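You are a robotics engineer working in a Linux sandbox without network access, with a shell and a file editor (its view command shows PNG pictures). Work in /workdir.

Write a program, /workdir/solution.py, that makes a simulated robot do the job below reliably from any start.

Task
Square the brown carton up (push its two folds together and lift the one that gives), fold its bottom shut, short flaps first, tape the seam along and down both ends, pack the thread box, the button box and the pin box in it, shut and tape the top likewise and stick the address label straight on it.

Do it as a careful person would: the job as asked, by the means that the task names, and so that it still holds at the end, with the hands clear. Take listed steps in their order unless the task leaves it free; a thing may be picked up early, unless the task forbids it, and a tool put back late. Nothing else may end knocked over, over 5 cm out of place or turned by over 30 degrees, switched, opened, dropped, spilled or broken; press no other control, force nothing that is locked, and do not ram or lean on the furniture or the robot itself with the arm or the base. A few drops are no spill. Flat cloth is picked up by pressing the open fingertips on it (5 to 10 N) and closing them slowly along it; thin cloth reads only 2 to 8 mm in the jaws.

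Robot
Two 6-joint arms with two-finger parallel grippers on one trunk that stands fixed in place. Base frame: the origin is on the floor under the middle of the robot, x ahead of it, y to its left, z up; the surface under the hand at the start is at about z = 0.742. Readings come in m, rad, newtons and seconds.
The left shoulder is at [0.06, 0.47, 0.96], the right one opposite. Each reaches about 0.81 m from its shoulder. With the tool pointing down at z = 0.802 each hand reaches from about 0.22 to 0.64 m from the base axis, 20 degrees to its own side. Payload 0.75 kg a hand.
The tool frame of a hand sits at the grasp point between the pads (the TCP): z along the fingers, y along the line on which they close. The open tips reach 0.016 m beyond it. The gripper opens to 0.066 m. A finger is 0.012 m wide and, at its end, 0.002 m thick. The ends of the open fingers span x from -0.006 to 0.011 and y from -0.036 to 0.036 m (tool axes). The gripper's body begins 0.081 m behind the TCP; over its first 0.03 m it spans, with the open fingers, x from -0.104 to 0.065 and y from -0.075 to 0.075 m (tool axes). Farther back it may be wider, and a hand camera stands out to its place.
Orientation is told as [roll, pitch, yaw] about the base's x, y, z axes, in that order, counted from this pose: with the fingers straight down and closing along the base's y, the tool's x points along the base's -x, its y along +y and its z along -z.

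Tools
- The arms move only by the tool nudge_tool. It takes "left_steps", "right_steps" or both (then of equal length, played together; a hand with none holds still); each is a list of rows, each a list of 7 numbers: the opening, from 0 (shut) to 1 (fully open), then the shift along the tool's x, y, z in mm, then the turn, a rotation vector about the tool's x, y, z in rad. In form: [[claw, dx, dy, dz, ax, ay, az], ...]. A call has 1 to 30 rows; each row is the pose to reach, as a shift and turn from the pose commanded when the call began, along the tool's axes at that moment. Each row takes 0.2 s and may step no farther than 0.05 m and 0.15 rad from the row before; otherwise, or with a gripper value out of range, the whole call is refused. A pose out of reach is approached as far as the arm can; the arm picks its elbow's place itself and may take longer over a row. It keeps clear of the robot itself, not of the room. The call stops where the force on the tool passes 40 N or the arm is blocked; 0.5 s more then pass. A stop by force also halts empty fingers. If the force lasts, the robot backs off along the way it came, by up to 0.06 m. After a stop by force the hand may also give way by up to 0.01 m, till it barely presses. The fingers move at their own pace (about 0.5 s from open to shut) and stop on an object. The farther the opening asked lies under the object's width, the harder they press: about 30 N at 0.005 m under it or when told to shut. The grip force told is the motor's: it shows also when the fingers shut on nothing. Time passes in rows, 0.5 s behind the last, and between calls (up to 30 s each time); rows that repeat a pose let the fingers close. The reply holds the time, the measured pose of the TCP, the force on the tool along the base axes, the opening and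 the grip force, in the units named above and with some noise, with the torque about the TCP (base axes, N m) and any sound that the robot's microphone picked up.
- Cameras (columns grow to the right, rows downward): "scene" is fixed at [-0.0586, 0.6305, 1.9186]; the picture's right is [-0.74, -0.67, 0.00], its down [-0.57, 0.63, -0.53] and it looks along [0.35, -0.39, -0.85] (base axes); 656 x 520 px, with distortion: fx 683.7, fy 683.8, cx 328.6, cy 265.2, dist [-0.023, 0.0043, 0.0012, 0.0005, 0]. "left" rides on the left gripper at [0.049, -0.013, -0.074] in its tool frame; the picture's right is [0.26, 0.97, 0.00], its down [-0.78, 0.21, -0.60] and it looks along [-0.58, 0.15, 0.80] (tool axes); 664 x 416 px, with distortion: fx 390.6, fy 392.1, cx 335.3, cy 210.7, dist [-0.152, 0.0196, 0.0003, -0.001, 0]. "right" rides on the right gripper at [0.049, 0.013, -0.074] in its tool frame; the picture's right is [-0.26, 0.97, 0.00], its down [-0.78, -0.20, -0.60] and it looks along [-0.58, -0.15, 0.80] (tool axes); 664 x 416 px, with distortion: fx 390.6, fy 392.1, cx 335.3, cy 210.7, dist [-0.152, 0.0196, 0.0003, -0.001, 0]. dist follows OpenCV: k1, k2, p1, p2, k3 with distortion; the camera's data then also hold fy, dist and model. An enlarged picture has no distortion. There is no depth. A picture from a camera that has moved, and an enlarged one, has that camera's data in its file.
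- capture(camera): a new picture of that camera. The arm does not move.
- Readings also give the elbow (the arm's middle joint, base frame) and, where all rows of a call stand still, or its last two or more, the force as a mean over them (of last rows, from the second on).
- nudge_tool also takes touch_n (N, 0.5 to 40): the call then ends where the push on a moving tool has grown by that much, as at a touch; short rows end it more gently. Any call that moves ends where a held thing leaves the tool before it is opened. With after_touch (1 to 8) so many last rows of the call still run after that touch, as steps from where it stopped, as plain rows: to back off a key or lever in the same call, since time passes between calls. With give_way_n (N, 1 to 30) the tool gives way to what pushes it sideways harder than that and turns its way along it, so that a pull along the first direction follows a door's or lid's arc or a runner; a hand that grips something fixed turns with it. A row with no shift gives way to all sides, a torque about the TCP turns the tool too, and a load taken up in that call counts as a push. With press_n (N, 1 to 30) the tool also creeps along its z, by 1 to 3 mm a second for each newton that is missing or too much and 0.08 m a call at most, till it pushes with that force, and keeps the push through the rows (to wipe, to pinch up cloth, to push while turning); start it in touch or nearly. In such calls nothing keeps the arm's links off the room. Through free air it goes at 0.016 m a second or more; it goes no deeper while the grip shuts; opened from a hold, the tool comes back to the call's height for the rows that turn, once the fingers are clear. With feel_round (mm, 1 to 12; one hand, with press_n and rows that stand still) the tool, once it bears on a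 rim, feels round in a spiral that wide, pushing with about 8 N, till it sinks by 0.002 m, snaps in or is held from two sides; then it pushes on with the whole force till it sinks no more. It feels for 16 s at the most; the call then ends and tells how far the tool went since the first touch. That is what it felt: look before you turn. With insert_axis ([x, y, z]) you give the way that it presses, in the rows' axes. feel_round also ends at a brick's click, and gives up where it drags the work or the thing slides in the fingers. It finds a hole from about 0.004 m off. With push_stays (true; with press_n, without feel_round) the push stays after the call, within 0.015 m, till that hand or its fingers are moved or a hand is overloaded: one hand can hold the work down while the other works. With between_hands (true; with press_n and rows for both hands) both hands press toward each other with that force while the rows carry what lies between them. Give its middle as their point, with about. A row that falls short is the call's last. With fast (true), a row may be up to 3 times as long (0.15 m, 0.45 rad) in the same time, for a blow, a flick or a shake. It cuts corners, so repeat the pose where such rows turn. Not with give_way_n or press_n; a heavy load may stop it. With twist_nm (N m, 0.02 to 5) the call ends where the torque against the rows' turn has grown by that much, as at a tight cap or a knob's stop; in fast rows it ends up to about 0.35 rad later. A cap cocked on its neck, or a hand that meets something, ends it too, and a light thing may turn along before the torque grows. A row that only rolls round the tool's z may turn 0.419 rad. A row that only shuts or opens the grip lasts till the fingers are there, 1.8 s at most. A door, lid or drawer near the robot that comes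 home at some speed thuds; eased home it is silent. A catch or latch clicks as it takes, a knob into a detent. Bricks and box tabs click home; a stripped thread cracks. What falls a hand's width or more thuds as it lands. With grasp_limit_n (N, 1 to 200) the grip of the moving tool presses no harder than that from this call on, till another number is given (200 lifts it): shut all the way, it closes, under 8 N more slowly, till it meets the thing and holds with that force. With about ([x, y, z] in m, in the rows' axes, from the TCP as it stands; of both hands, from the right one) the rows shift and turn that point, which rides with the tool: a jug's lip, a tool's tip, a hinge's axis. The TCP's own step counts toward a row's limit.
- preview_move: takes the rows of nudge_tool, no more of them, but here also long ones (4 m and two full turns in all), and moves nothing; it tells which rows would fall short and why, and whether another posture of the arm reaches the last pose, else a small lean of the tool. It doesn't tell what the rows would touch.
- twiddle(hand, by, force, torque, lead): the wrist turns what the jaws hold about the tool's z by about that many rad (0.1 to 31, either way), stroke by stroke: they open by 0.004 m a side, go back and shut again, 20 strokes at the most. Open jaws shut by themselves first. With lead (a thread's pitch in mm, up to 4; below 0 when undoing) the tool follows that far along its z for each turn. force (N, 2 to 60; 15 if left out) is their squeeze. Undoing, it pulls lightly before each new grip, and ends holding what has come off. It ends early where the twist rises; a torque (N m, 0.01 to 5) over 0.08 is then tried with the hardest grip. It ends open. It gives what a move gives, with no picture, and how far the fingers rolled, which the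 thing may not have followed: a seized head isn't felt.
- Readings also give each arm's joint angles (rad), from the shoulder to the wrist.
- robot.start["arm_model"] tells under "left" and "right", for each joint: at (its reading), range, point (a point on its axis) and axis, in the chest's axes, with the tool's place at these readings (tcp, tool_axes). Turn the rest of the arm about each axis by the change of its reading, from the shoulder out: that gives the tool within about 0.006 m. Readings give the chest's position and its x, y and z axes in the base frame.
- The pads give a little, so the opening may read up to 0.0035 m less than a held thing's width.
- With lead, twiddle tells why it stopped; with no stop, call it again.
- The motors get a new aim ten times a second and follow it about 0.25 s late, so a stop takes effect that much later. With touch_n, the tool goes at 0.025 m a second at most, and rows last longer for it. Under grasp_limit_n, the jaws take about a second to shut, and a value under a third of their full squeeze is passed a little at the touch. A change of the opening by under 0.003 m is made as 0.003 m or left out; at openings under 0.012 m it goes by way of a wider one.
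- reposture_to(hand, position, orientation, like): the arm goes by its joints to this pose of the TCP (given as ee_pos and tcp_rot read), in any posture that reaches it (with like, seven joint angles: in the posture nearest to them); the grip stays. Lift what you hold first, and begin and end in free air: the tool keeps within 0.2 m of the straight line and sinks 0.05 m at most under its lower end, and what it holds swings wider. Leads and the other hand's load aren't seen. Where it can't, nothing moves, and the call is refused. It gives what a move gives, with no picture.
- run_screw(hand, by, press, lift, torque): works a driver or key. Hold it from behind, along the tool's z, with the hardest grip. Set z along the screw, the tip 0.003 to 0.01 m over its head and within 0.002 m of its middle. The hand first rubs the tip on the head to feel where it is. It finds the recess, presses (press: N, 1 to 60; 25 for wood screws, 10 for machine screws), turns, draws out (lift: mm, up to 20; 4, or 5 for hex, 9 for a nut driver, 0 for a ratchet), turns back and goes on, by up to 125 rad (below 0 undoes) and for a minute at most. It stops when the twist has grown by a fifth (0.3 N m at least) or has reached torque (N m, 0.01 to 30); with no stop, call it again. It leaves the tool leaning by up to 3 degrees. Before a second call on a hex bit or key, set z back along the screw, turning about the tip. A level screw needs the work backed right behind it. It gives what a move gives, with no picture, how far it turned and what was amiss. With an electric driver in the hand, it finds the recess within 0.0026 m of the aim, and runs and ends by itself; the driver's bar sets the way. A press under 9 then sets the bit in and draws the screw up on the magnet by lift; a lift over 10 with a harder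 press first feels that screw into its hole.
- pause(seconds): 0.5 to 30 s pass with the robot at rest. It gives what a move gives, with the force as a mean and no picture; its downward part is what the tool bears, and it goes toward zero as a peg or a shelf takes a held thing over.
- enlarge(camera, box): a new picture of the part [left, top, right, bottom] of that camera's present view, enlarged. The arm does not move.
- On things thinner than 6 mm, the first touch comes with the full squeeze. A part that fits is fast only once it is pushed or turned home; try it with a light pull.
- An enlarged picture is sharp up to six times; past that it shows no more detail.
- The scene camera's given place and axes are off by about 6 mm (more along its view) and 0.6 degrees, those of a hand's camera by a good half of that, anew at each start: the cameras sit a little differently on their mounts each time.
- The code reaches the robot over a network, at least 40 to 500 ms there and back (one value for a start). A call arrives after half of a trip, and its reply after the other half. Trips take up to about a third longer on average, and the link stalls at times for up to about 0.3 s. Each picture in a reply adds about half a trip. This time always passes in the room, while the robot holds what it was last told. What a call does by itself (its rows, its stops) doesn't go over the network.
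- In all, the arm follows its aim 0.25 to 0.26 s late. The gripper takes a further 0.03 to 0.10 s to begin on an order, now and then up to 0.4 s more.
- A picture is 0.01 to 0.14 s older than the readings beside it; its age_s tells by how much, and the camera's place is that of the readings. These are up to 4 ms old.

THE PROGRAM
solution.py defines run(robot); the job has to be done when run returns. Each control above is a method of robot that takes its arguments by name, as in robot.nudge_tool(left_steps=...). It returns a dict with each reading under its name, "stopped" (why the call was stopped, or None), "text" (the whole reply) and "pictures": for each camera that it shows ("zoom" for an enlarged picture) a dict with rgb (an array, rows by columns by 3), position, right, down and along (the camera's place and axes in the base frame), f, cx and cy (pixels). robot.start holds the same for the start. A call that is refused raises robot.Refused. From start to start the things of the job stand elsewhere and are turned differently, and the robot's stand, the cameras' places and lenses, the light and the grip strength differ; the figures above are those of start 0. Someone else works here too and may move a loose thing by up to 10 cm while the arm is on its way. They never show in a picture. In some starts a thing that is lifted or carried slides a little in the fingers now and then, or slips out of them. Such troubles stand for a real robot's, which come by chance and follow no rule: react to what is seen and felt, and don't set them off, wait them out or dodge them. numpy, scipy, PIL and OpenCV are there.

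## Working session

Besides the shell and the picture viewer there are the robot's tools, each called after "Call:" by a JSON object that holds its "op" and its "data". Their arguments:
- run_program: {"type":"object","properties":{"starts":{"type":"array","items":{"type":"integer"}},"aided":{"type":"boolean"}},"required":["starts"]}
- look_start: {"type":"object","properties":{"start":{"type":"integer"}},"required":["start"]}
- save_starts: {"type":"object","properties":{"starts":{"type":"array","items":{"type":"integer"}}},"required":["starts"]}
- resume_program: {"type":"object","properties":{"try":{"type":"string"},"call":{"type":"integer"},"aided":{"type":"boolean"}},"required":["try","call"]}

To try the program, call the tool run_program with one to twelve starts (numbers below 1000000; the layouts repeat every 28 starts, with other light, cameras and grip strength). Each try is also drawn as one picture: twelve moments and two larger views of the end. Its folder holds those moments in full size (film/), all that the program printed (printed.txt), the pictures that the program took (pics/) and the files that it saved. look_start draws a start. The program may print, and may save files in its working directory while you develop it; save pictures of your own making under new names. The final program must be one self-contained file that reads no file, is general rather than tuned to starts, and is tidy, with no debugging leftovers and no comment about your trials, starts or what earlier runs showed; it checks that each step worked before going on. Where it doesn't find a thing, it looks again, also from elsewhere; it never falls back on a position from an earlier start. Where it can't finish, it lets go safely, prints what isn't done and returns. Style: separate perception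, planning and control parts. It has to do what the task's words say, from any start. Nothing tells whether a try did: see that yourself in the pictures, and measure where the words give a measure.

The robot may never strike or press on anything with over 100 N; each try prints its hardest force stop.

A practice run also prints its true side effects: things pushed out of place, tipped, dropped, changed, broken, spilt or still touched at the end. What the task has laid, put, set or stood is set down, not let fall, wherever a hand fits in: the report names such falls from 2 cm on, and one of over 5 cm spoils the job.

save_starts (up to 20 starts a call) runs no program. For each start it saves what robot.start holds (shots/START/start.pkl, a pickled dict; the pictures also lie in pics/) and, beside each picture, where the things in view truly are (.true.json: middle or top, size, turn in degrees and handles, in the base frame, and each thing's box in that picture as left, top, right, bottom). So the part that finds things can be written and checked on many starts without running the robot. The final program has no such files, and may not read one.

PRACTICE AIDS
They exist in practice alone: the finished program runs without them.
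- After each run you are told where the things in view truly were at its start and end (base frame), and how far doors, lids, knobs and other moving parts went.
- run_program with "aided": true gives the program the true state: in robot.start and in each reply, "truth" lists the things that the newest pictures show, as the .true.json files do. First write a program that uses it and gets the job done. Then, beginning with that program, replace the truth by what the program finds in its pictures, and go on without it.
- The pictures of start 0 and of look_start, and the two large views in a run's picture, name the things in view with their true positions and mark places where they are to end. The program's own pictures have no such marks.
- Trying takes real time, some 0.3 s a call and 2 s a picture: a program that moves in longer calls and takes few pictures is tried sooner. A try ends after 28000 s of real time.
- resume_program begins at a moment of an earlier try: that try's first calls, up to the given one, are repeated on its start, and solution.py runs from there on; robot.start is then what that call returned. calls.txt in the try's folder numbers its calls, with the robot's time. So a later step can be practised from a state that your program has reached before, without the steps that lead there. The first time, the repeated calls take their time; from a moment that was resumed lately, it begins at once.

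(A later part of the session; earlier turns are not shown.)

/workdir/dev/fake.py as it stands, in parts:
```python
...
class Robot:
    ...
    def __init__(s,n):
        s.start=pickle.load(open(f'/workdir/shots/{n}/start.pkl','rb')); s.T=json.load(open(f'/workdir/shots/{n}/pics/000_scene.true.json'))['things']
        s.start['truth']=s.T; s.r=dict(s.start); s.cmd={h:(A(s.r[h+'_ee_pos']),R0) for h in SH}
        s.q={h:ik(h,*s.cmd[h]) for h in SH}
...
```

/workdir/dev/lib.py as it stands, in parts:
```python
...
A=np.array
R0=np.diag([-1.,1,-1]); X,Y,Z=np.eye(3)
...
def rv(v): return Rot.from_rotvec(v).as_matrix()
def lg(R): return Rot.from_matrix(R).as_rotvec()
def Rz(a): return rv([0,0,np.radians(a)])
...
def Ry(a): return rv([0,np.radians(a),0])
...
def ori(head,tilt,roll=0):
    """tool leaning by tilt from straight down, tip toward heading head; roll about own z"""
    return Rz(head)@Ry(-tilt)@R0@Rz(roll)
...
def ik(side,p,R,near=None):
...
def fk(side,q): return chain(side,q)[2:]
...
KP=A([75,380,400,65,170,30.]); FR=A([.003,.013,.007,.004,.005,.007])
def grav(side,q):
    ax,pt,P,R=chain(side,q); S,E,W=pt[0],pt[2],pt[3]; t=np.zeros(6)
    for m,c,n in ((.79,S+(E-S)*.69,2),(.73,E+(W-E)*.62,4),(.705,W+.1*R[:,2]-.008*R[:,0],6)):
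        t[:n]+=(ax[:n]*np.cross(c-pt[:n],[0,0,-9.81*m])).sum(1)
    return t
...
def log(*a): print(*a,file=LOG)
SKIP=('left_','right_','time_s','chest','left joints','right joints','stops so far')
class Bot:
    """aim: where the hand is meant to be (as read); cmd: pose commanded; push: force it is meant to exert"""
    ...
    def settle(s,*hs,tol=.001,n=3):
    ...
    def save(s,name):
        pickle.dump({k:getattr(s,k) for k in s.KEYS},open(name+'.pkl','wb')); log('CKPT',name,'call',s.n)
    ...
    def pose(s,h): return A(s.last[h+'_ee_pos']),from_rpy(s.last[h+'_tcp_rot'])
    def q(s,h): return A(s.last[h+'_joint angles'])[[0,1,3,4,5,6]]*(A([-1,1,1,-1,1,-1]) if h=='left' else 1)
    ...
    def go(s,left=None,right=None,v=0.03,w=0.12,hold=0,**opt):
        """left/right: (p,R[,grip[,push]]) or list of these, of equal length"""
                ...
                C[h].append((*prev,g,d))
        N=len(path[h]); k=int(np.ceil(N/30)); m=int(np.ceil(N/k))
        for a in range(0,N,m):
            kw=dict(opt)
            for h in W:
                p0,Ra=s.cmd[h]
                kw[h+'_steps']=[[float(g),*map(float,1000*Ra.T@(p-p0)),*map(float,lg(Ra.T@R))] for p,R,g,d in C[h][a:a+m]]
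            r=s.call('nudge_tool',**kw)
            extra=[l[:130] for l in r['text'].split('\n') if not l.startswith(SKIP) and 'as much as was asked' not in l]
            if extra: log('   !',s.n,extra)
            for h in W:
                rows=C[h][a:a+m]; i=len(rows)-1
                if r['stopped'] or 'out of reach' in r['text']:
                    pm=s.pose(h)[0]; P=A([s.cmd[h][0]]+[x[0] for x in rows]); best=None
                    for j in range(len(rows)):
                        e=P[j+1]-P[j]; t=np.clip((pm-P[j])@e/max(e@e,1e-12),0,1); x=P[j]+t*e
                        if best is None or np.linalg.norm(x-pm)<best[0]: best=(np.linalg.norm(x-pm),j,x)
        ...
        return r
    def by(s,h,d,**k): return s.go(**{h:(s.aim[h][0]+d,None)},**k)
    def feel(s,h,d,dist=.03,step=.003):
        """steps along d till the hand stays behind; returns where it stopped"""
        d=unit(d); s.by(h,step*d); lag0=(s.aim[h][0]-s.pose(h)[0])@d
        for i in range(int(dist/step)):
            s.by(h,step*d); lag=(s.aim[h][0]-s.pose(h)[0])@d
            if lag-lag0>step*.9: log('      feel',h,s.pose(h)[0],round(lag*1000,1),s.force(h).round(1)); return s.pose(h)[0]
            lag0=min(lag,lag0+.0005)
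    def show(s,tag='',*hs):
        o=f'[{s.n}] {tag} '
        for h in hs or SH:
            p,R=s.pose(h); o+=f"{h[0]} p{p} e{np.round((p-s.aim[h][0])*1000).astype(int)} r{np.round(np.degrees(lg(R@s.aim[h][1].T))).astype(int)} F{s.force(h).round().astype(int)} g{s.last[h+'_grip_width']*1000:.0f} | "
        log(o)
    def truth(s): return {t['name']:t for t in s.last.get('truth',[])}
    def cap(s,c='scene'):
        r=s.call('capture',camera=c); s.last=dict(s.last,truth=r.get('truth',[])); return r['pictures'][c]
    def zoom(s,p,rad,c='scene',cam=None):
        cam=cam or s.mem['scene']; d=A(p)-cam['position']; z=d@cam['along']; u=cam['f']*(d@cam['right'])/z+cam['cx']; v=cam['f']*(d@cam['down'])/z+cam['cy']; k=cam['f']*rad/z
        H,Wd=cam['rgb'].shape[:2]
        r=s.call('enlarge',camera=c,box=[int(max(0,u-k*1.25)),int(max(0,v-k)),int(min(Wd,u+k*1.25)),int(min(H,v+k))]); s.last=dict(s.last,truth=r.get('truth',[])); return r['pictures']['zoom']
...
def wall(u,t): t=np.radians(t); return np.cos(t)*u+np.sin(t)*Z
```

View /workdir/view/b.png

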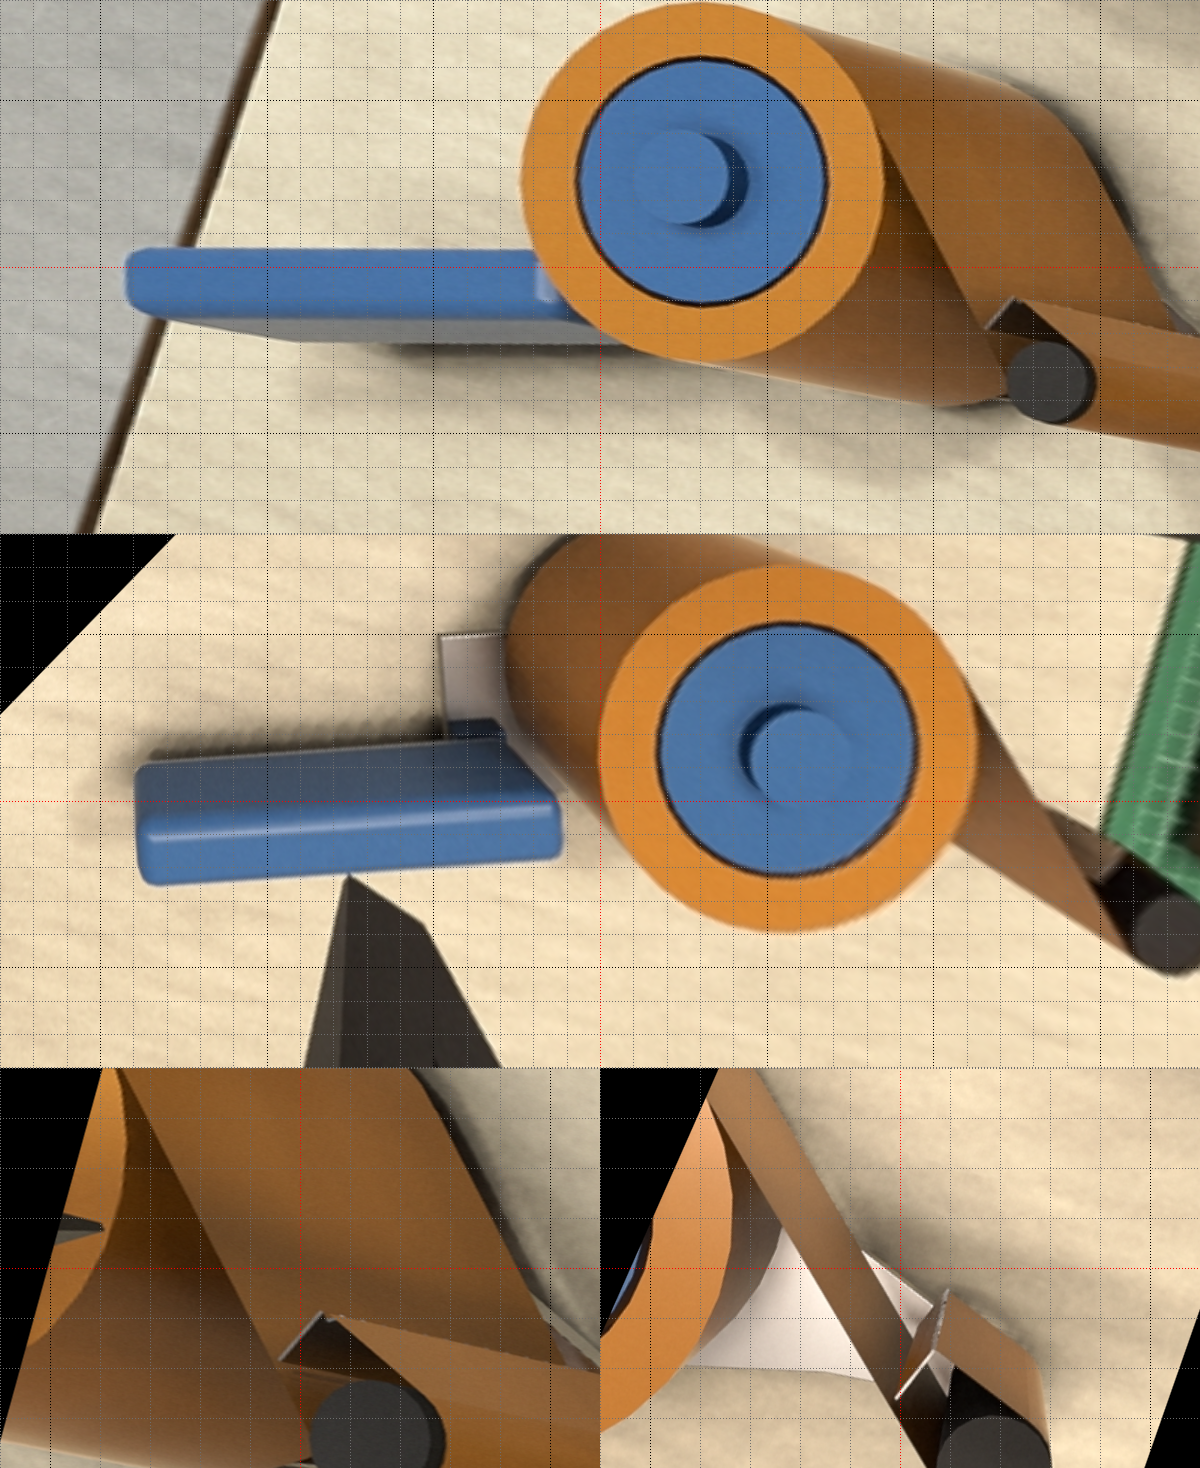

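```bash
cd /workdir
python3 - <<'E'
s=open('/workdir/dev/lib.py').read()
s=s.replace("def grav(side,q):","LOAD={'left':(0,np.zeros(3)),'right':(0,np.zeros(3))}\ndef grav(side,q):")
s=s.replace("(.705,W+.1*R[:,2]-.008*R[:,0],6)):","(.705,W+.1*R[:,2]-.008*R[:,0],6),(LOAD[side][0],P+R@LOAD[side][1],6)):")
s=s.replace("    def by(s,h,d,**k):",'''    def goq(s,h,p,R,g=None,near=None,**k):
        q0=ik(h,*s.aim[h],s.q(h)); q1=ik(h,p,R,q0 if near is None else near); n=int(np.abs(q1-q0).max()/.08)+1
        return s.go(**{h:[(*fk(h,q0+(q1-q0)*i/n),g) for i in range(1,n+1)]},**k)
    def by(s,h,d,**k):''')
s=s.replace("if not l.startswith(SKIP) and","if l and not l.startswith(SKIP) and")
s+='''
ROLLER=A([.141,-.0505,0]); 
def gunR(w,beta):
    W=Rz(w)[:,0]; T=np.cross(Z,W); g=-wall(T,beta); return np.column_stack([g,np.cross(-W,g),-W])
'''
open('/workdir/dev/lib.py','w').write(s)
E
cat > solution.py <<'E'
import sys; sys.path.insert(0,'/workdir/dev')
from lib import *
def run(robot):
    b=Bot(robot); G=A([.583,-.398,.769]); Rg=Rz(109)
    def gun(tag):
        b.cap(); t=b.truth().get('blue tape gun'); b.show(tag,'right'); log('     ',t and {k:t[k] for k in ('centre','yaw','tilt','handles')},b.last['right_finger_force'],b.last['right_wrist_torque'])
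    R=ori(109,20,180); P=G+Rg@[-.062,-.0175,0]; P[2]=.764
    b.go(left=([.4,.25,.95],R0),right=([.45,-.4,1.0],R0)); b.goq('right',P-.09*R[:,2],R,.8); b.cap('right'); b.go(right=(P,R)); b.settle('right'); gun('at'); b.cap('right')
    b.go(right=(None,None,0),hold=4); gun('shut'); p,R=b.pose('right'); t=b.truth()['blue tape gun']; G=A(t['centre']); Rg=Rz(t['yaw'])
    b.mem['gR']=R.T@Rg; b.mem['gp']=R.T@(G+Rg@ROLLER-p); LOAD['right']=(.35,R.T@(G+Rg@[.02,0,0]-p)); b.mem['load']=LOAD['right']
    b.by('right',.05*Z,v=.01); gun('up'); b.by('right',.1*Z,v=.02); gun('up'); b.by('right',-.03*Z,v=.02); gun('down'); b.zoom(G+.1*Z,.2)
    def at(P,w,beta): R=gunR(w,beta)@b.mem['gR'].T; return P-R@b.mem['gp'],R
    b.goq('right',*at(A([.53,-.12,.86]),60,80)); gun('vert'); b.zoom([.5,-.12,.93],.2); log(b.q('right')); b.save('gun')
E
python3 dev/fake.py 2>&1 | tail -3; cat /tmp/fake/log.txt
```

```text
    b.go(right=(None,None,0),hold=4); gun('shut'); p,R=b.pose('right'); t=b.truth()['blue tape gun']; G=A(t['centre']); Rg=Rz(t['yaw'])
                                                                          ~~~~~~~~~^^^^^^^^^^^^^^^^^
KeyError: 'blue tape gun'
[10] at r p[ 0.6263 -0.4548  0.7735] e[ 7 -4 10] r[-1 -2 -1] F[ 0 -1  0] g53 | 
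      None 0.2 [0.01, -0.02, -0.01]
[13] shut r p[ 0.6263 -0.4548  0.7735] e[ 7 -4 10] r[-1 -2 -1] F[ 0 -1  0] g0 | 
      None 0.2 [0.01, -0.02, -0.01]
```

```bash
cd /workdir; sed -i "s|s.start\['truth'\]=s.T;|s.T+=[dict(name='blue tape gun',centre=[.583,-.398,.769],yaw=109.,tilt=0,handles=[])]*(n==15); s.start['truth']=s.T;|" dev/fake.py;  python3 dev/fake.py 2>&1 | tail -3; tail -4 /tmp/fake/log.txt
```

```text
dry run ok
[23] vert r p[ 0.5164 -0.1191  1.0762] e[-4  1  6] r[0 0 0] F[ 0 -1  0] g0 | 
      {'centre': [0.583, -0.398, 0.769], 'yaw': 109.0, 'tilt': 0, 'handles': []} 0.2 [0.01, -0.02, -0.01]
[ 0.4868  0.2138  1.6985 -1.6273 -0.5052  1.2781]
CKPT gun call 24
```

Call:
{"op": "run_program", "data": {"starts": [15], "aided": true}}

```text
start 15: the program ran to its end; ended at 28 s after 24 calls; force stops 0; side effects: pc gun is still touched; picture: runs/024_start15/film.png
truly, at the start (base frame, m): brown carton middle [0.463, 0.07, 0.744], turned -90.0 degrees; thread box middle [0.415, 0.301, 0.757], turned -29.0 degrees; brown carton inside top [0.421, 0.07, 0.815], turned -90.0 degrees; button box middle [0.637, 0.262, 0.756], turned -46.0 degrees; pin box middle [0.379, 0.451, 0.753], turned -121.0 degrees; address label middle [0.354, -0.325, 0.815], turned -98.0 degrees; brown carton back bottom flap middle [0.378, -0.07, 0.753], turned to 0.0 degrees (shut 90.0, open 0.0); brown carton left bottom flap middle [0.383, 0.1, 0.75], turned to 0.0 degrees (shut 90.0, open 0.0); brown carton front bottom flap middle [0.379, 0.07, 0.744], turned to 0.0 degrees (shut 90.0, open 0.0); brown carton back wall middle [0.462, -0.07, 0.753], turned to 178.0 degrees (shut 90.0, open 0.0); brown carton left wall middle [0.463, 0.1,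 0.75], turned to 2.0 degrees (shut 90.0, open 0.0); brown carton left top flap middle [0.543, 0.099, 0.75], turned to 0.0 degrees (shut 90.0, open 0.0); brown carton back top flap middle [0.546, -0.071, 0.753], turned to 0.0 degrees (shut 90.0, open 0.0); brown carton front top flap middle [0.547, 0.069, 0.744], turned to 0.0 degrees (shut 90.0, open 0.0); label feeder middle [0.386, -0.329, 0.777], turned -98.0 degrees
truly, at the end (base frame, m): brown carton middle [0.463, 0.07, 0.744], turned -90.0 degrees; thread box middle [0.415, 0.301, 0.757], turned -29.0 degrees; brown carton inside top [0.421, 0.07, 0.815], turned -90.0 degrees; button box middle [0.637, 0.262, 0.756], turned -46.0 degrees; pin box middle [0.379, 0.451, 0.753], turned -121.0 degrees; address label middle [0.354, -0.325, 0.815], turned -98.0 degrees; blue tape gun middle [0.547, -0.107, 1.003], turned 44.0 degrees; brown carton left bottom flap middle [0.383, 0.1, 0.75], turned to 0.0 degrees (shut 90.0, open 0.0); brown carton left wall middle [0.463, 0.1, 0.75], turned to 2.0 degrees (shut 90.0, open 0.0); brown carton front bottom flap middle [0.379, 0.07, 0.744], turned to 0.0 degrees (shut 90.0, open 0.0); brown carton left top flap middle [0.543, 0.099, 0.75], turned to 0.0 degrees (shut 90.0, open 0.0); brown carton front top flap middle [0.547, 0.069, 0.744], turned to 0.0 degrees (shut 90.0, open 0.0); brown carton back top flap middle [0.546, -0.071, 0.753], turned to 0.0 degrees (shut 90.0, open 0.0); brown carton back wall middle [0.462, -0.07, 0.753], turned to 178.0 degrees (shut 90.0, open 0.0); brown carton back bottom flap middle [0.378, -0.07, 0.753], turned to 0.0 degrees (shut 90.0, open 0.0); label feeder middle [0.386, -0.329, 0.777], turned -98.0 degrees
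truly, parts that move: brown carton back bottom flap turns from 90 (shut) to 0 (open) degrees: 0 at the start, 0 to 0 on the way, 0 at the end; brown carton left bottom flap turns from 90 (shut) to 0 (open) degrees: 0 at the start, 0 to 0 on the way, 0 at the end; brown carton front bottom flap turns from 90 (shut) to 0 (open) degrees: 0 at the start, 0 to 0 on the way, 0 at the end; brown carton back wall turns from 90 (shut) to 0 (open) degrees: 178 at the start, 178 to 178 on the way, 178 at the end; brown carton left wall turns from 90 (shut) to 0 (open) degrees: 2 at the start, 2 to 2 on the way, 2 at the end; brown carton left top flap turns from 90 (shut) to 0 (open) degrees: 0 at the start, 0 to 0 on the way, 0 at the end; brown carton back top flap turns from 90 (shut) to 0 (open) degrees: 0 at the start, 0 to 0 on the way, 0 at the end; brown carton front top flap turns from 90 (shut) to 0 (open) degrees: 0 at the start, 0 to 0 on the way, 0 at the end
```

```bash
cd /workdir; dev/L 200; dev/V 2 .8 'zoom|right' 6
```

```text
/workdir/runs/024_start15
[10] at r p[ 0.6173 -0.4498  0.7622] e[-2  1 -2] r[0 1 0] F[ 1 -1 -5] g53 | 
      {'centre': [0.583, -0.398, 0.769], 'yaw': 109.0, 'tilt': 0, 'handles': [[0.63, -0.481, 0.769]]} 0.2 [-0.13, -0.18, 0.01]
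[13] shut r p[ 0.6177 -0.4498  0.7632] e[-2  1 -1] r[0 0 0] F[12  0 -1] g22 | 
      {'centre': [0.584, -0.397, 0.769], 'yaw': 106.0, 'tilt': 0, 'handles': [[0.627, -0.482, 0.769]]} 31.5 [-0.12, 0.03, 0.13]
[15] up r p[ 0.6186 -0.4489  0.8109] e[-1  2 -3] r[0 0 0] F[ 10  -1 -10] g22 | 
      {'centre': [0.585, -0.394, 0.803], 'yaw': 105.0, 'tilt': 14, 'handles': [[0.626, -0.477, 0.826]]} 32.0 [-0.13, -0.38, -0.03]
[17] up r p[ 0.6186 -0.4496  0.9073] e[-1  1 -7] r[0 1 0] F[-4  1 -8] g22 | 
      {'centre': [0.585, -0.395, 0.885], 'yaw': 105.0, 'tilt': 29, 'handles': [[0.623, -0.47, 0.93]]} 32.0 [-0.32, -0.38, -0.07]
[19] down r p[ 0.6168 -0.4489  0.8809] e[-3  2 -3] r[0 0 0] F[31 -3 -6] g22 | 
      {'centre': [0.584, -0.395, 0.859], 'yaw': 105.0, 'tilt': 29, 'handles': [[0.622, -0.469, 0.904]]} 31.9 [-0.18, -0.01, 0.1]
[23] vert r p[ 0.5296 -0.1111  1.0596] e[-1  3 -4] r[1 2 0] F[13  8 -7] g22 | 
      {'centre': [0.547, -0.107, 1.003], 'yaw': 44.0, 'tilt': 112, 'handles': [[0.505, -0.124, 1.086]]} 31.8 [-0.01, 0.19, -0.24]
[ 0.513  0.265  1.665 -1.635 -0.426  1.26 ]
CKPT gun call 24
```

View /workdir/view/a.png

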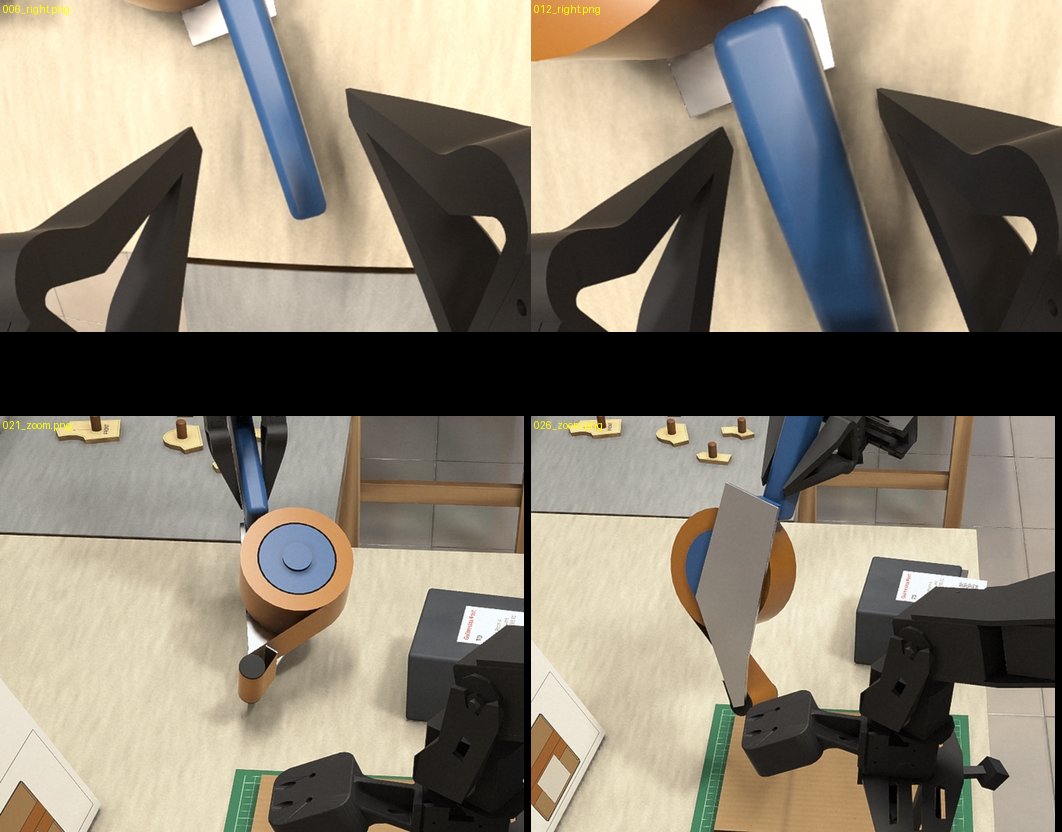

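```bash
cd /workdir; cat >> dev/lib.py <<'E'
def gun_pose(t,R):
    """pose of the gun from its truth, R: first guess"""
    from scipy.optimize import least_squares
    c=A(t['centre']); h=A(t['handles'][0])-c
    def f(x):
        Q=rv(x)@R; g=Q[:,0]
        return np.r_[(Q@[-.094,-.0175,0]-h)/.001,(Q[2,2]-np.cos(np.radians(t['tilt'])))/.01,g@Rz(t['yaw'])[:,1]/.01,x/.5]
    Q=rv(least_squares(f,np.zeros(3)).x)@R; return c+Q@ROLLER,Q
E
cat > solution.py <<'E'
import sys; sys.path.insert(0,'/workdir/dev')
from lib import *
def run(robot):
    b=Bot(robot,'/workdir/runs/024_start15/gun.pkl'); LOAD['right']=(.45,b.mem['load'][1]); b.mem['gR']=b.mem['gR']@Ry(29)
    def gun(tag,learn=False):
        b.cap(); T=b.truth(); t=T.get('blue tape gun'); b.show(tag,'right'); p,R=b.pose('right')
        if t:
            P,Q=gun_pose(t,R@b.mem['gR']); log('      roller',P,'inhand',np.degrees(lg(b.mem['gR'].T@R.T@Q)).round(0),'plane',np.degrees(np.arcsin(Q[2,2])).round(),'beta',np.degrees(np.arctan2(-Q[2,0],-Q[:,0]@TT)).round(),[(k,v['centre'],v.get('size')) for k,v in T.items() if 'tape' in k and 'gun' not in k],T.get('brown carton',{}).get('centre'))
            if learn: b.mem['gR']=R.T@Q; b.mem['gp']=R.T@(P-p); LOAD['right']=(.45,R.T@(P+Q@[-.11,.05,0]-p))
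    def at(P,beta): R=gunR(w,beta)@b.mem['gR'].T; return P-R@b.mem['gp'],R
    w=60; TT=Rz(w)[:,1]; gun('held',True); S=A([.53,-.11,.754+.0125])
    b.go(left=(A([.46,.13,.80]),ori(-90,25),1)); p=b.feel('left',-Z,.05); b.go(left=(p,None,1,-10*Z))
    b.go(right=at(S+.06*Z,80)); gun('above',True); b.go(right=at(S+.012*Z,80)); gun('near'); b.zoom(S,.15)
    p=b.feel('right',-Z); gun('touch'); S[2]=(p+b.aim['right'][1]@b.mem['gp'])[2]
    b.go(right=(*at(S,80),0,-6*Z)); gun('press'); b.zoom(S,.15); b.save('press')
    for d in (.02,.05,.09): b.go(right=at(S+d*TT,80),v=.01); gun(f'roll {d}')
    b.zoom(S,.15); b.save('rolled'); S=S+.09*TT
    for be in (100,115,125,135,145): b.go(right=at(S,be),v=.01); gun(f'beta {be}')
    b.zoom(S,.15); b.go(right=(*at(S+.03*Z,145),0,0*Z),v=.01); gun('lift'); b.zoom(S,.15); b.go(right=at(S+.08*Z,130),v=.01); gun('lift'); b.zoom(S,.15)
E
```

```text
(no output)
```

Call:
{"op": "resume_program", "data": {"try": "024_start15", "call": 24, "aided": true}}

```text
start 15: the program crashed; ended at 62 s after 44 calls; force stops 0; side effects: pc carton left is still touched; pc gun is still touched; picture: runs/025_start15/film.png
truly, at the start (base frame, m): brown carton middle [0.463, 0.07, 0.744], turned -90.0 degrees; thread box middle [0.415, 0.301, 0.757], turned -29.0 degrees; brown carton inside top [0.421, 0.07, 0.815], turned -90.0 degrees; button box middle [0.637, 0.262, 0.756], turned -46.0 degrees; pin box middle [0.379, 0.451, 0.753], turned -121.0 degrees; address label middle [0.354, -0.325, 0.815], turned -98.0 degrees; brown carton back bottom flap middle [0.378, -0.07, 0.753], turned to 0.0 degrees (shut 90.0, open 0.0); brown carton left bottom flap middle [0.383, 0.1, 0.75], turned to 0.0 degrees (shut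 90.0, open 0.0); brown carton front bottom flap middle [0.379, 0.07, 0.744], turned to 0.0 degrees (shut 90.0, open 0.0); brown carton back wall middle [0.462, -0.07, 0.753], turned to 178.0 degrees (shut 90.0, open 0.0); brown carton left wall middle [0.463, 0.1, 0.75], turned to 2.0 degrees (shut 90.0, open 0.0); brown carton left top flap middle [0.543, 0.099, 0.75], turned to 0.0 degrees (shut 90.0, open 0.0); brown carton back top flap middle [0.546, -0.071, 0.753], turned to 0.0 degrees (shut 90.0, open 0.0); brown carton front top flap middle [0.547, 0.069, 0.744], turned to 0.0 degrees (shut 90.0, open 0.0); label feeder middle [0.386, -0.329, 0.777], turned -98.0 degrees
truly, at the end (base frame, m): brown carton middle [0.463, 0.069, 0.744], turned -90.0 degrees; thread box middle [0.415, 0.301, 0.757], turned -29.0 degrees; brown carton inside top [0.421, 0.07, 0.815], turned -90.0 degrees; button box middle [0.637, 0.262, 0.756], turned -46.0 degrees; pin box middle [0.379, 0.451, 0.753], turned -121.0 degrees; address label middle [0.354, -0.325, 0.815], turned -98.0 degrees; brown carton left wall middle [0.463, 0.099, 0.75], turned to 2.0 degrees (shut 90.0, open 0.0); brown carton left bottom flap middle [0.383, 0.1, 0.75], turned to 0.0 degrees (shut 90.0, open 0.0); blue tape gun middle [0.565, -0.129, 0.84], turned 149.0 degrees; brown carton left top flap middle [0.543, 0.099, 0.75], turned to 0.0 degrees (shut 90.0, open 0.0); brown carton front bottom flap middle [0.379, 0.07, 0.744], turned to 0.0 degrees (shut 90.0, open 0.0); brown carton front top flap middle [0.547, 0.069, 0.744], turned to 0.0 degrees (shut 90.0, open 0.0); brown carton back top flap middle [0.546, -0.071, 0.752], turned to 0.6 degrees (shut 90.0, open 0.0); brown carton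 back wall middle [0.462, -0.071, 0.753], turned to 178.0 degrees (shut 90.0, open 0.0); brown carton back bottom flap middle [0.378, -0.07, 0.753], turned to 0.0 degrees (shut 90.0, open 0.0); label feeder middle [0.386, -0.329, 0.777], turned -98.0 degrees
truly, parts that move: brown carton back bottom flap turns from 90 (shut) to 0 (open) degrees: 0 at the start, 0 to 0 on the way, 0 at the end; brown carton left bottom flap turns from 90 (shut) to 0 (open) degrees: 0 at the start, 0 to 0 on the way, 0 at the end; brown carton front bottom flap turns from 90 (shut) to 0 (open) degrees: 0 at the start, 0 to 0 on the way, 0 at the end; brown carton back wall turns from 90 (shut) to 0 (open) degrees: 178 at the start, 178 to 178 on the way, 178 at the end; brown carton left wall turns from 90 (shut) to 0 (open) degrees: 2 at the start, 2 to 2 on the way, 2 at the end; brown carton left top flap turns from 90 (shut) to 0 (open) degrees: 0 at the start, 0 to 0 on the way, 0 at the end; brown carton back top flap turns from 90 (shut) to 0 (open) degrees: 0 at the start, 0 to 0.6 on the way, 0.6 at the end; brown carton front top flap turns from 90 (shut) to 0 (open) degrees: 0 at the start, 0 to 0 on the way, 0 at the end
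Traceback (most recent call last):
  File "solution.py", line 18, in run
    for be in (100,115,125,135,145): b.go(right=at(S,be),v=.01); gun(f'beta {be}')
                                     ~~~~^^^^^^^^^^^^^^^^^^^^^^
  File "/workdir/dev/lib.py", line 104, in go
    if q2 is None or (q2<LO).any() or (q2>HI).any(): raise RuntimeError(f'{h} unreachable row {i}/{len(path[h])} {p} {q2}')
                                                     ^^^^^^^^^^^^^^^^^^^^^^^^^^^^^^^^^^^^^^^^^^^^^^^^^^^^^^^^^^^^^^^^^^^^^^
RuntimeError: right unreachable row 3/4 [ 0.6271 -0.147   0.8499] [ 0.2401  1.2477  0.5417 -1.9678 -1.3241  2.4644]
```

```bash
cd /workdir; dev/L 200; dev/V 3 .7 'zoom' 6
```

```text
/workdir/runs/025_start15
[25] held r p[ 0.5296 -0.1111  1.0596] e[-1  3 -4] r[1 2 0] F[14  8 -7] g22 | 
      roller [ 0.5437 -0.0443  0.867 ] inhand [-1. -6. -1.] plane -22.0 beta 83.0 [] [0.463, 0.07, 0.744]
      feel left [0.4612 0.1295 0.7712] 4.2 [-6.9  4.7  9.7]
[40] above r p[ 0.5417 -0.1057  1.0298] e[-2  0 -1] r[ 1  1 -1] F[-11  -8  -6] g22 | 
      roller [ 0.5216 -0.1212  0.8209] inhand [-1. -2.  0.] plane 2.0 beta 81.0 [] [0.463, 0.069, 0.744]
[42] near r p[ 0.5414 -0.0993  0.9901] e[-2 -1  2] r[ 0  0 -1] F[2 1 1] g22 | 
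      roller [ 0.5295 -0.1062  0.7803] inhand [3. 0. 0.] plane -1.0 beta 80.0 [] [0.463, 0.069, 0.744]
      feel right [ 0.5427 -0.0964  0.9764] 6.2 [-1.  -0.4  2.7]
[50] touch r p[ 0.5427 -0.0964  0.9764] e[-1  2  6] r[1 0 0] F[-1  0  3] g22 | 
      roller [ 0.5291 -0.1017  0.7666] inhand [2. 0. 0.] plane -1.0 beta 80.0 [] [0.463, 0.069, 0.744]
[52] press r p[ 0.5424 -0.0972  0.9758] e[-1  2 -1] r[0 0 0] F[-2 -3  1] g22 | 
      roller [ 0.529  -0.1033  0.7666] inhand [1. 0. 0.] plane -1.0 beta 80.0 [] [0.463, 0.069, 0.744]
CKPT press call 53
[55] roll 0.02 r p[ 0.525  -0.0894  0.9758] e[-1 -1 -1] r[0 0 0] F[12  8 -4] g22 | 
      roller [ 0.51   -0.0995  0.7665] inhand [-1.  0.  0.] plane 0.0 beta 80.0 [] [0.463, 0.069, 0.744]
[57] roll 0.05 r p[ 0.5002 -0.0748  0.9759] e[ 0 -1  0] r[0 0 0] F[12  9 -1] g22 | 
      roller [ 0.4852 -0.0851  0.7666] inhand [ 1.  0. -0.] plane -0.0 beta 81.0 [] [0.463, 0.069, 0.744]
[59] roll 0.09 r p[ 0.4653 -0.0544  0.9761] e[ 0 -1  0] r[0 0 0] F[11  9 -2] g22 | 
      roller [ 0.4529 -0.0658  0.7674] inhand [ 2. -0.  0.] plane -0.0 beta 80.0 [] [0.463, 0.069, 0.744]
CKPT rolled call 60
[62] beta 100 r p[ 0.5264 -0.0906  0.9608] e[-1 -1 -1] r[ 0  1 -1] F[-9 -5 -1] g22 | 
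      roller [ 0.447  -0.0622  0.7663] inhand [ 0.  0. -0.] plane 0.0 beta 101.0 [] [0.463, 0.069, 0.744]
[64] beta 115 r p[ 0.5659 -0.1143  0.9337] e[-3 -1 -1] r[ 0  1 -1] F[-13  -4  -1] g22 | 
      roller [ 0.4432 -0.0588  0.7678] inhand [ 1.  0. -0.] plane 1.0 beta 117.0 [] [0.463, 0.069, 0.744]
[66] beta 125 r p[ 0.5897 -0.1276  0.9101] e[-3 -1 -1] r[ 0  1 -1] F[-15  -4   1] g22 | 
      roller [ 0.444  -0.0607  0.7674] inhand [ 1. -0.  0.] plane 1.0 beta 126.0 [] [0.463, 0.069, 0.744]
[68] beta 135 r p[ 0.6124 -0.1382  0.8941] e[ 0  0 12] r[ 1  1 -1] F[-16  -5   6] g22 | 
      roller [ 0.4482 -0.0577  0.7792] inhand [ 2. -0.  0.] plane 1.0 beta 136.0 [] [0.463, 0.069, 0.744]
```

View /workdir/view/a.png

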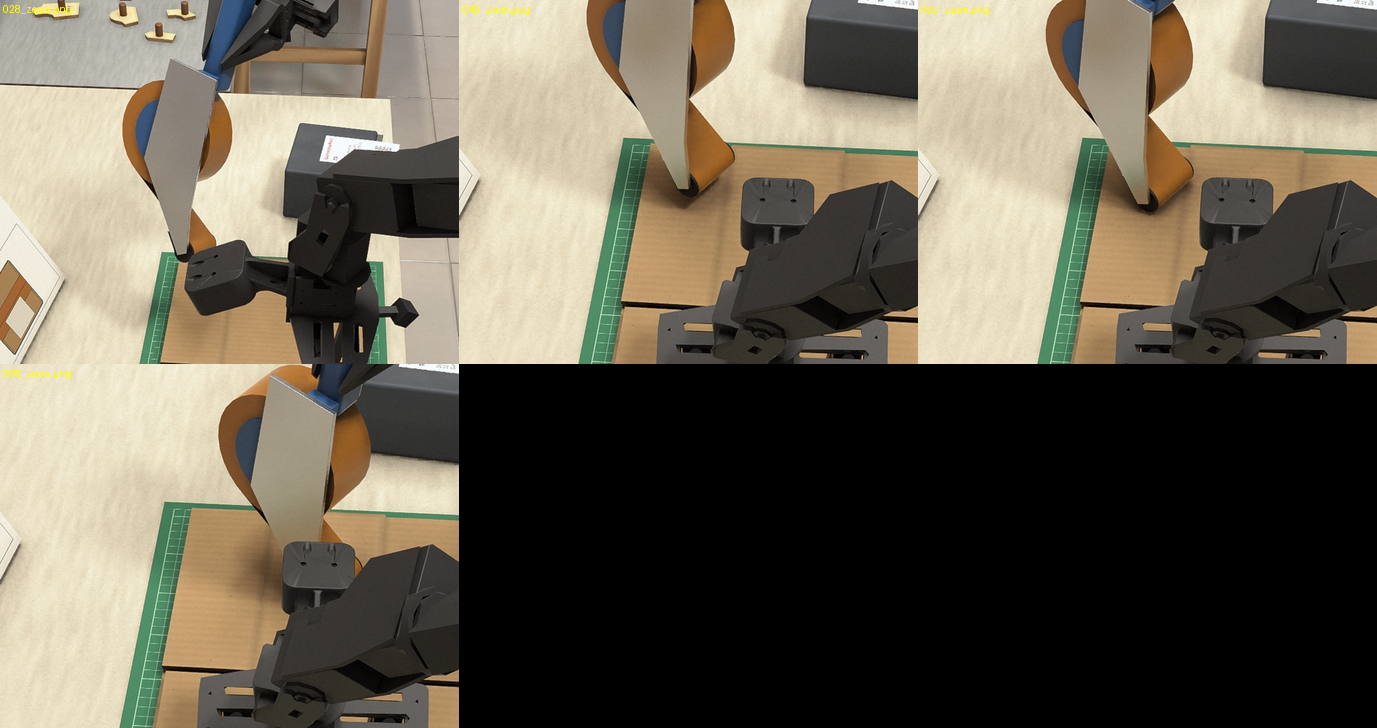

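```bash
cd /workdir; ls runs/025_start15/film runs/025_start15/pics | head -80; cat runs/025_start15/printed.txt | head
```

```text
runs/025_start15/film:
00_0s.png
01_14s.png
02_23s.png
03_33s.png
04_43s.png
05_44s.png
06_50s.png
07_51s.png
08_54s.png
09_58s.png
10_60s.png
11_62s.png

runs/025_start15/pics:
028_zoom.json
028_zoom.png
029_scene.json
029_scene.png
046_scene.json
046_scene.png
048_scene.json
048_scene.png
049_zoom.json
049_zoom.png
056_scene.json
056_scene.png
058_scene.json
058_scene.png
059_zoom.json
059_zoom.png
061_scene.json
061_scene.png
063_scene.json
063_scene.png
065_scene.json
065_scene.png
066_zoom.json
066_zoom.png
068_scene.json
068_scene.png
070_scene.json
070_scene.png
072_scene.json
072_scene.png
074_scene.json
074_scene.png
Traceback (most recent call last):
  File "solution.py", line 18, in run
    for be in (100,115,125,135,145): b.go(right=at(S,be),v=.01); gun(f'beta {be}')
                                     ~~~~^^^^^^^^^^^^^^^^^^^^^^
  File "/workdir/dev/lib.py", line 104, in go
    if q2 is None or (q2<LO).any() or (q2>HI).any(): raise RuntimeError(f'{h} unreachable row {i}/{len(path[h])} {p} {q2}')
```

View /workdir/runs/025_start15/film.png

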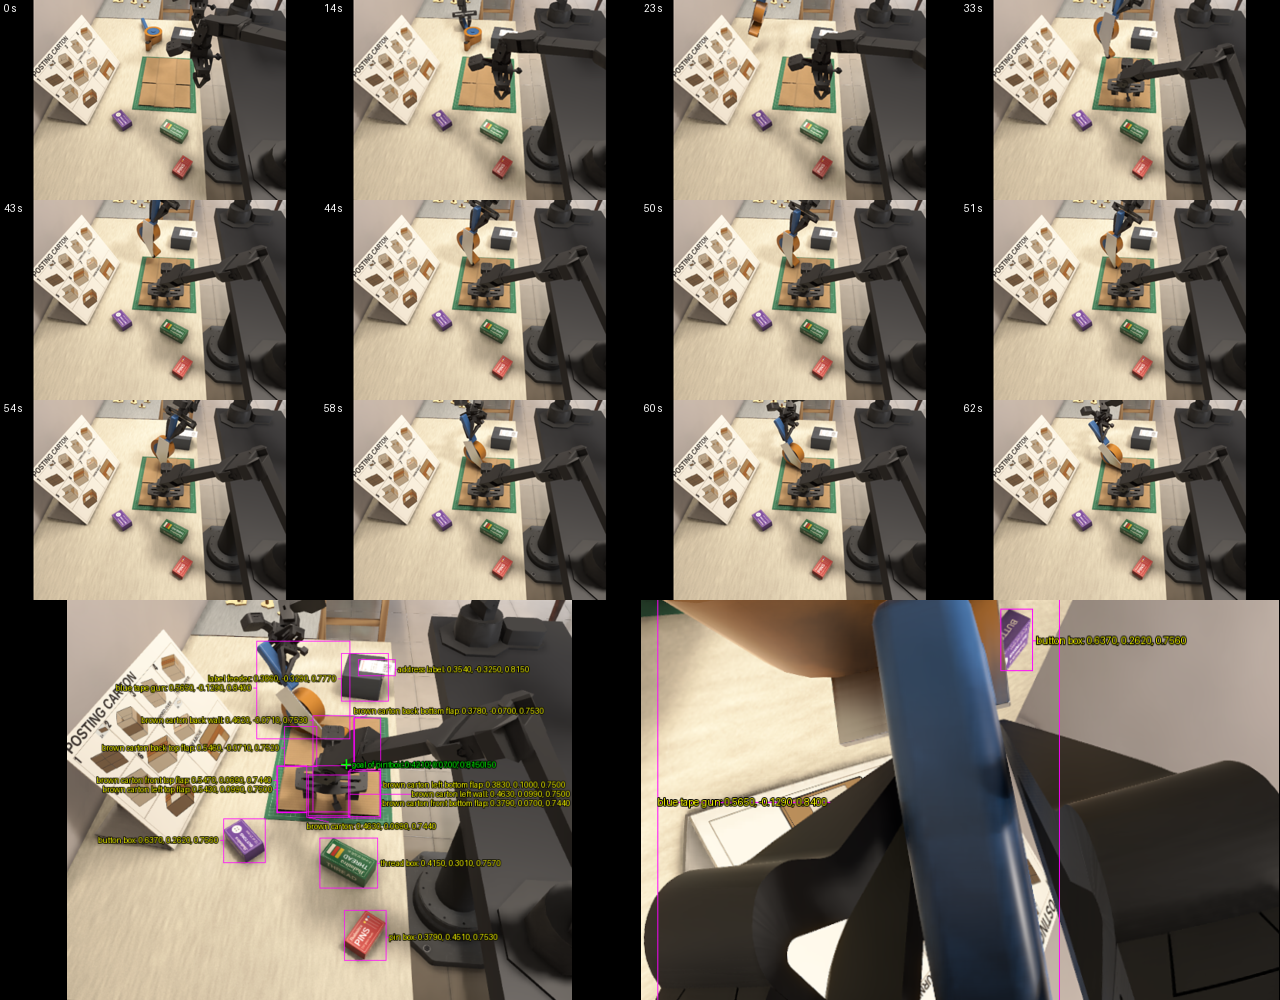

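```bash
cd /workdir; cat > solution.py <<'E'
import sys; sys.path.insert(0,'/workdir/dev')
from lib import *
def run(robot):
    b=Bot(robot,'/workdir/runs/025_start15/press.pkl'); LOAD['right']=(.45,b.mem['gp']+b.mem['gR']@[-.11,.05,0])
    def gun(tag,learn=False):
        b.cap(); T=b.truth(); t=T.get('blue tape gun'); b.show(tag,'right'); p,R=b.pose('right')
        if t:
            P,Q=gun_pose(t,R@b.mem['gR']); log('      roller',P,'inhand',np.degrees(lg(b.mem['gR'].T@R.T@Q)).round(0),'plane',np.degrees(np.arcsin(Q[2,2])).round(),'beta',np.degrees(np.arctan2(-Q[2,0],-Q[:,0]@TT)).round(),[(k,v['centre'],v.get('size')) for k,v in T.items() if 'tape' in k and 'gun' not in k],T.get('brown carton',{}).get('centre'))
    def at(P,beta): R=gunR(w,beta)@b.mem['gR'].T; return P-R@b.mem['gp'],R
    w=60; TT=Rz(w)[:,1]; S=b.aim['right'][0]+b.aim['right'][1]@b.mem['gp']
    cam=b.cap('left')
    def look(): b.zoom(A([.48,-.08,.78]),.08,'left',cam)
    b.go(right=(*at(S,80),0,-12*Z)); gun('press'); look()
    for d in (.03,.07): b.go(right=at(S+d*TT,80),v=.01); gun(f'roll {d}')
    look(); S=S+.07*TT
    b.go(right=(*at(S+.02*Z,80),0,0*Z),v=.01); gun('lift'); look(); b.go(right=at(S+.06*Z,80),v=.01); gun('lift'); look();  b.go(right=at(S+.08*Z+.04*TT,80),v=.01); gun('lift'); look(); b.zoom(S,.15)
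E
```

```text
(no output)
```

Call:
{"op": "resume_program", "data": {"try": "025_start15", "call": 53, "aided": true}}

```text
start 15: the program crashed; ended at 57 s after 15 calls; force stops 0; side effects: pc carton left is still touched; pc gun is still touched; picture: runs/026_start15/film.png
truly, at the start (base frame, m): brown carton middle [0.463, 0.07, 0.744], turned -90.0 degrees; thread box middle [0.415, 0.301, 0.757], turned -29.0 degrees; brown carton inside top [0.421, 0.07, 0.815], turned -90.0 degrees; button box middle [0.637, 0.262, 0.756], turned -46.0 degrees; pin box middle [0.379, 0.451, 0.753], turned -121.0 degrees; address label middle [0.354, -0.325, 0.815], turned -98.0 degrees; brown carton back bottom flap middle [0.378, -0.07, 0.753], turned to 0.0 degrees (shut 90.0, open 0.0); brown carton left bottom flap middle [0.383, 0.1, 0.75], turned to 0.0 degrees (shut 90.0, open 0.0); brown carton front bottom flap middle [0.379, 0.07, 0.744], turned to 0.0 degrees (shut 90.0, open 0.0); brown carton back wall middle [0.462, -0.07, 0.753], turned to 178.0 degrees (shut 90.0, open 0.0); brown carton left wall middle [0.463, 0.1, 0.75], turned to 2.0 degrees (shut 90.0, open 0.0); brown carton left top flap middle [0.543, 0.099, 0.75], turned to 0.0 degrees (shut 90.0, open 0.0); brown carton back top flap middle [0.546, -0.071, 0.753], turned to 0.0 degrees (shut 90.0, open 0.0); brown carton front top flap middle [0.547, 0.069, 0.744], turned to 0.0 degrees (shut 90.0, open 0.0); label feeder middle [0.386, -0.329, 0.777], turned -98.0 degrees
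truly, at the end (base frame, m): brown carton middle [0.463, 0.069, 0.744], turned -90.0 degrees; thread box middle [0.415, 0.301, 0.757], turned -29.0 degrees; brown carton inside top [0.421, 0.07, 0.815], turned -90.0 degrees; button box middle [0.637, 0.262, 0.756], turned -46.0 degrees; pin box middle [0.379, 0.451, 0.753], turned -121.0 degrees; address label middle [0.354, -0.325, 0.815], turned -98.0 degrees; brown carton left wall middle [0.463, 0.099, 0.75], turned to 2.0 degrees (shut 90.0, open 0.0); brown carton left bottom flap middle [0.383, 0.1, 0.75], turned to 0.0 degrees (shut 90.0, open 0.0); brown carton left top flap middle [0.543, 0.099, 0.75], turned to 0.0 degrees (shut 90.0, open 0.0); blue tape gun middle [0.49, -0.089, 0.971], turned -32.0 degrees; brown carton front bottom flap middle [0.379, 0.07, 0.744], turned to 0.0 degrees (shut 90.0, open 0.0); brown carton front top flap middle [0.547, 0.069, 0.744], turned to 0.0 degrees (shut 90.0, open 0.0); brown carton back wall middle [0.462, -0.071, 0.753], turned to 178.0 degrees (shut 90.0, open 0.0); brown carton back bottom flap middle [0.378, -0.07, 0.753], turned to 0.0 degrees (shut 90.0, open 0.0); brown carton back top flap middle [0.546, -0.071, 0.752], turned to 0.5 degrees (shut 90.0, open 0.0); label feeder middle [0.386, -0.329, 0.777], turned -98.0 degrees
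truly, parts that move: brown carton back bottom flap turns from 90 (shut) to 0 (open) degrees: 0 at the start, 0 to 0 on the way, 0 at the end; brown carton left bottom flap turns from 90 (shut) to 0 (open) degrees: 0 at the start, 0 to 0 on the way, 0 at the end; brown carton front bottom flap turns from 90 (shut) to 0 (open) degrees: 0 at the start, 0 to 0 on the way, 0 at the end; brown carton back wall turns from 90 (shut) to 0 (open) degrees: 178 at the start, 178 to 178 on the way, 178 at the end; brown carton left wall turns from 90 (shut) to 0 (open) degrees: 2 at the start, 2 to 2 on the way, 2 at the end; brown carton left top flap turns from 90 (shut) to 0 (open) degrees: 0 at the start, 0 to 0 on the way, 0 at the end; brown carton back top flap turns from 90 (shut) to 0 (open) degrees: 0 at the start, 0 to 0.6 on the way, 0.5 at the end; brown carton front top flap turns from 90 (shut) to 0 (open) degrees: 0 at the start, 0 to 0 on the way, 0 at the end
Traceback (most recent call last):
  File "solution.py", line 16, in run
    b.go(right=(*at(S+.02*Z,80),0,0*Z),v=.01); gun('lift'); look(); b.go(right=at(S+.06*Z,80),v=.01); gun('lift'); look();  b.go(right=at(S+.08*Z+.04*TT,80),v=.01); gun('lift'); look(); b.zoom(S,.15)
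                                                                                                                            ~~~~^^^^^^^^^^^^^^^^^^^^^^^^^^^^^^^^^^^
  File "/workdir/dev/lib.py", line 104, in go
    if q2 is None or (q2<LO).any() or (q2>HI).any(): raise RuntimeError(f'{h} unreachable row {i}/{len(path[h])} {p} {q2}')
                                                     ^^^^^^^^^^^^^^^^^^^^^^^^^^^^^^^^^^^^^^^^^^^^^^^^^^^^^^^^^^^^^^^^^^^^^^
RuntimeError: right unreachable row 1/5 [ 0.4689 -0.0557  1.0444] [ 0.7781  0.2593  1.524  -3.0537 -0.4775  2.7088]
```

```bash
cd /workdir; dev/L 200; dev/V 3 .7 'zoom' 6
```

```text
/workdir/runs/026_start15
[56] press r p[ 0.5421 -0.0976  0.9758] e[-1  1 -1] r[0 1 0] F[1 0 7] g22 | 
      roller [ 0.5264 -0.1059  0.7666] inhand [1. 0. 0.] plane -0.0 beta 81.0 [] [0.463, 0.069, 0.744]
[59] roll 0.03 r p[ 0.5184 -0.0865  0.9758] e[ 1 -3 -1] r[0 0 0] F[11  6  2] g22 | 
      roller [ 0.5069 -0.0987  0.767 ] inhand [-0.  0.  0.] plane 0.0 beta 79.0 [] [0.463, 0.069, 0.744]
[61] roll 0.07 r p[ 0.4831 -0.0662  0.9758] e[ 0 -2 -1] r[0 0 0] F[10  7  2] g22 | 
      roller [ 0.472  -0.0786  0.7671] inhand [ 2. -0.  0.] plane 0.0 beta 79.0 [] [0.463, 0.069, 0.744]
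[64] lift r p[ 0.4816 -0.0649  0.9942] e[-1 -1 -2] r[ 0  1 -1] F[  5   4 -10] g22 | 
      roller [ 0.4671 -0.0764  0.7856] inhand [1. 0. 0.] plane 0.0 beta 81.0 [] [0.463, 0.069, 0.744]
[67] lift r p[ 0.4813 -0.0635  1.0327] e[-1  0 -4] r[0 1 0] F[  4   3 -10] g22 | 
      roller [ 0.4676 -0.0755  0.8235] inhand [1. 0. 0.] plane 0.0 beta 80.0 [] [0.463, 0.069, 0.744]
```

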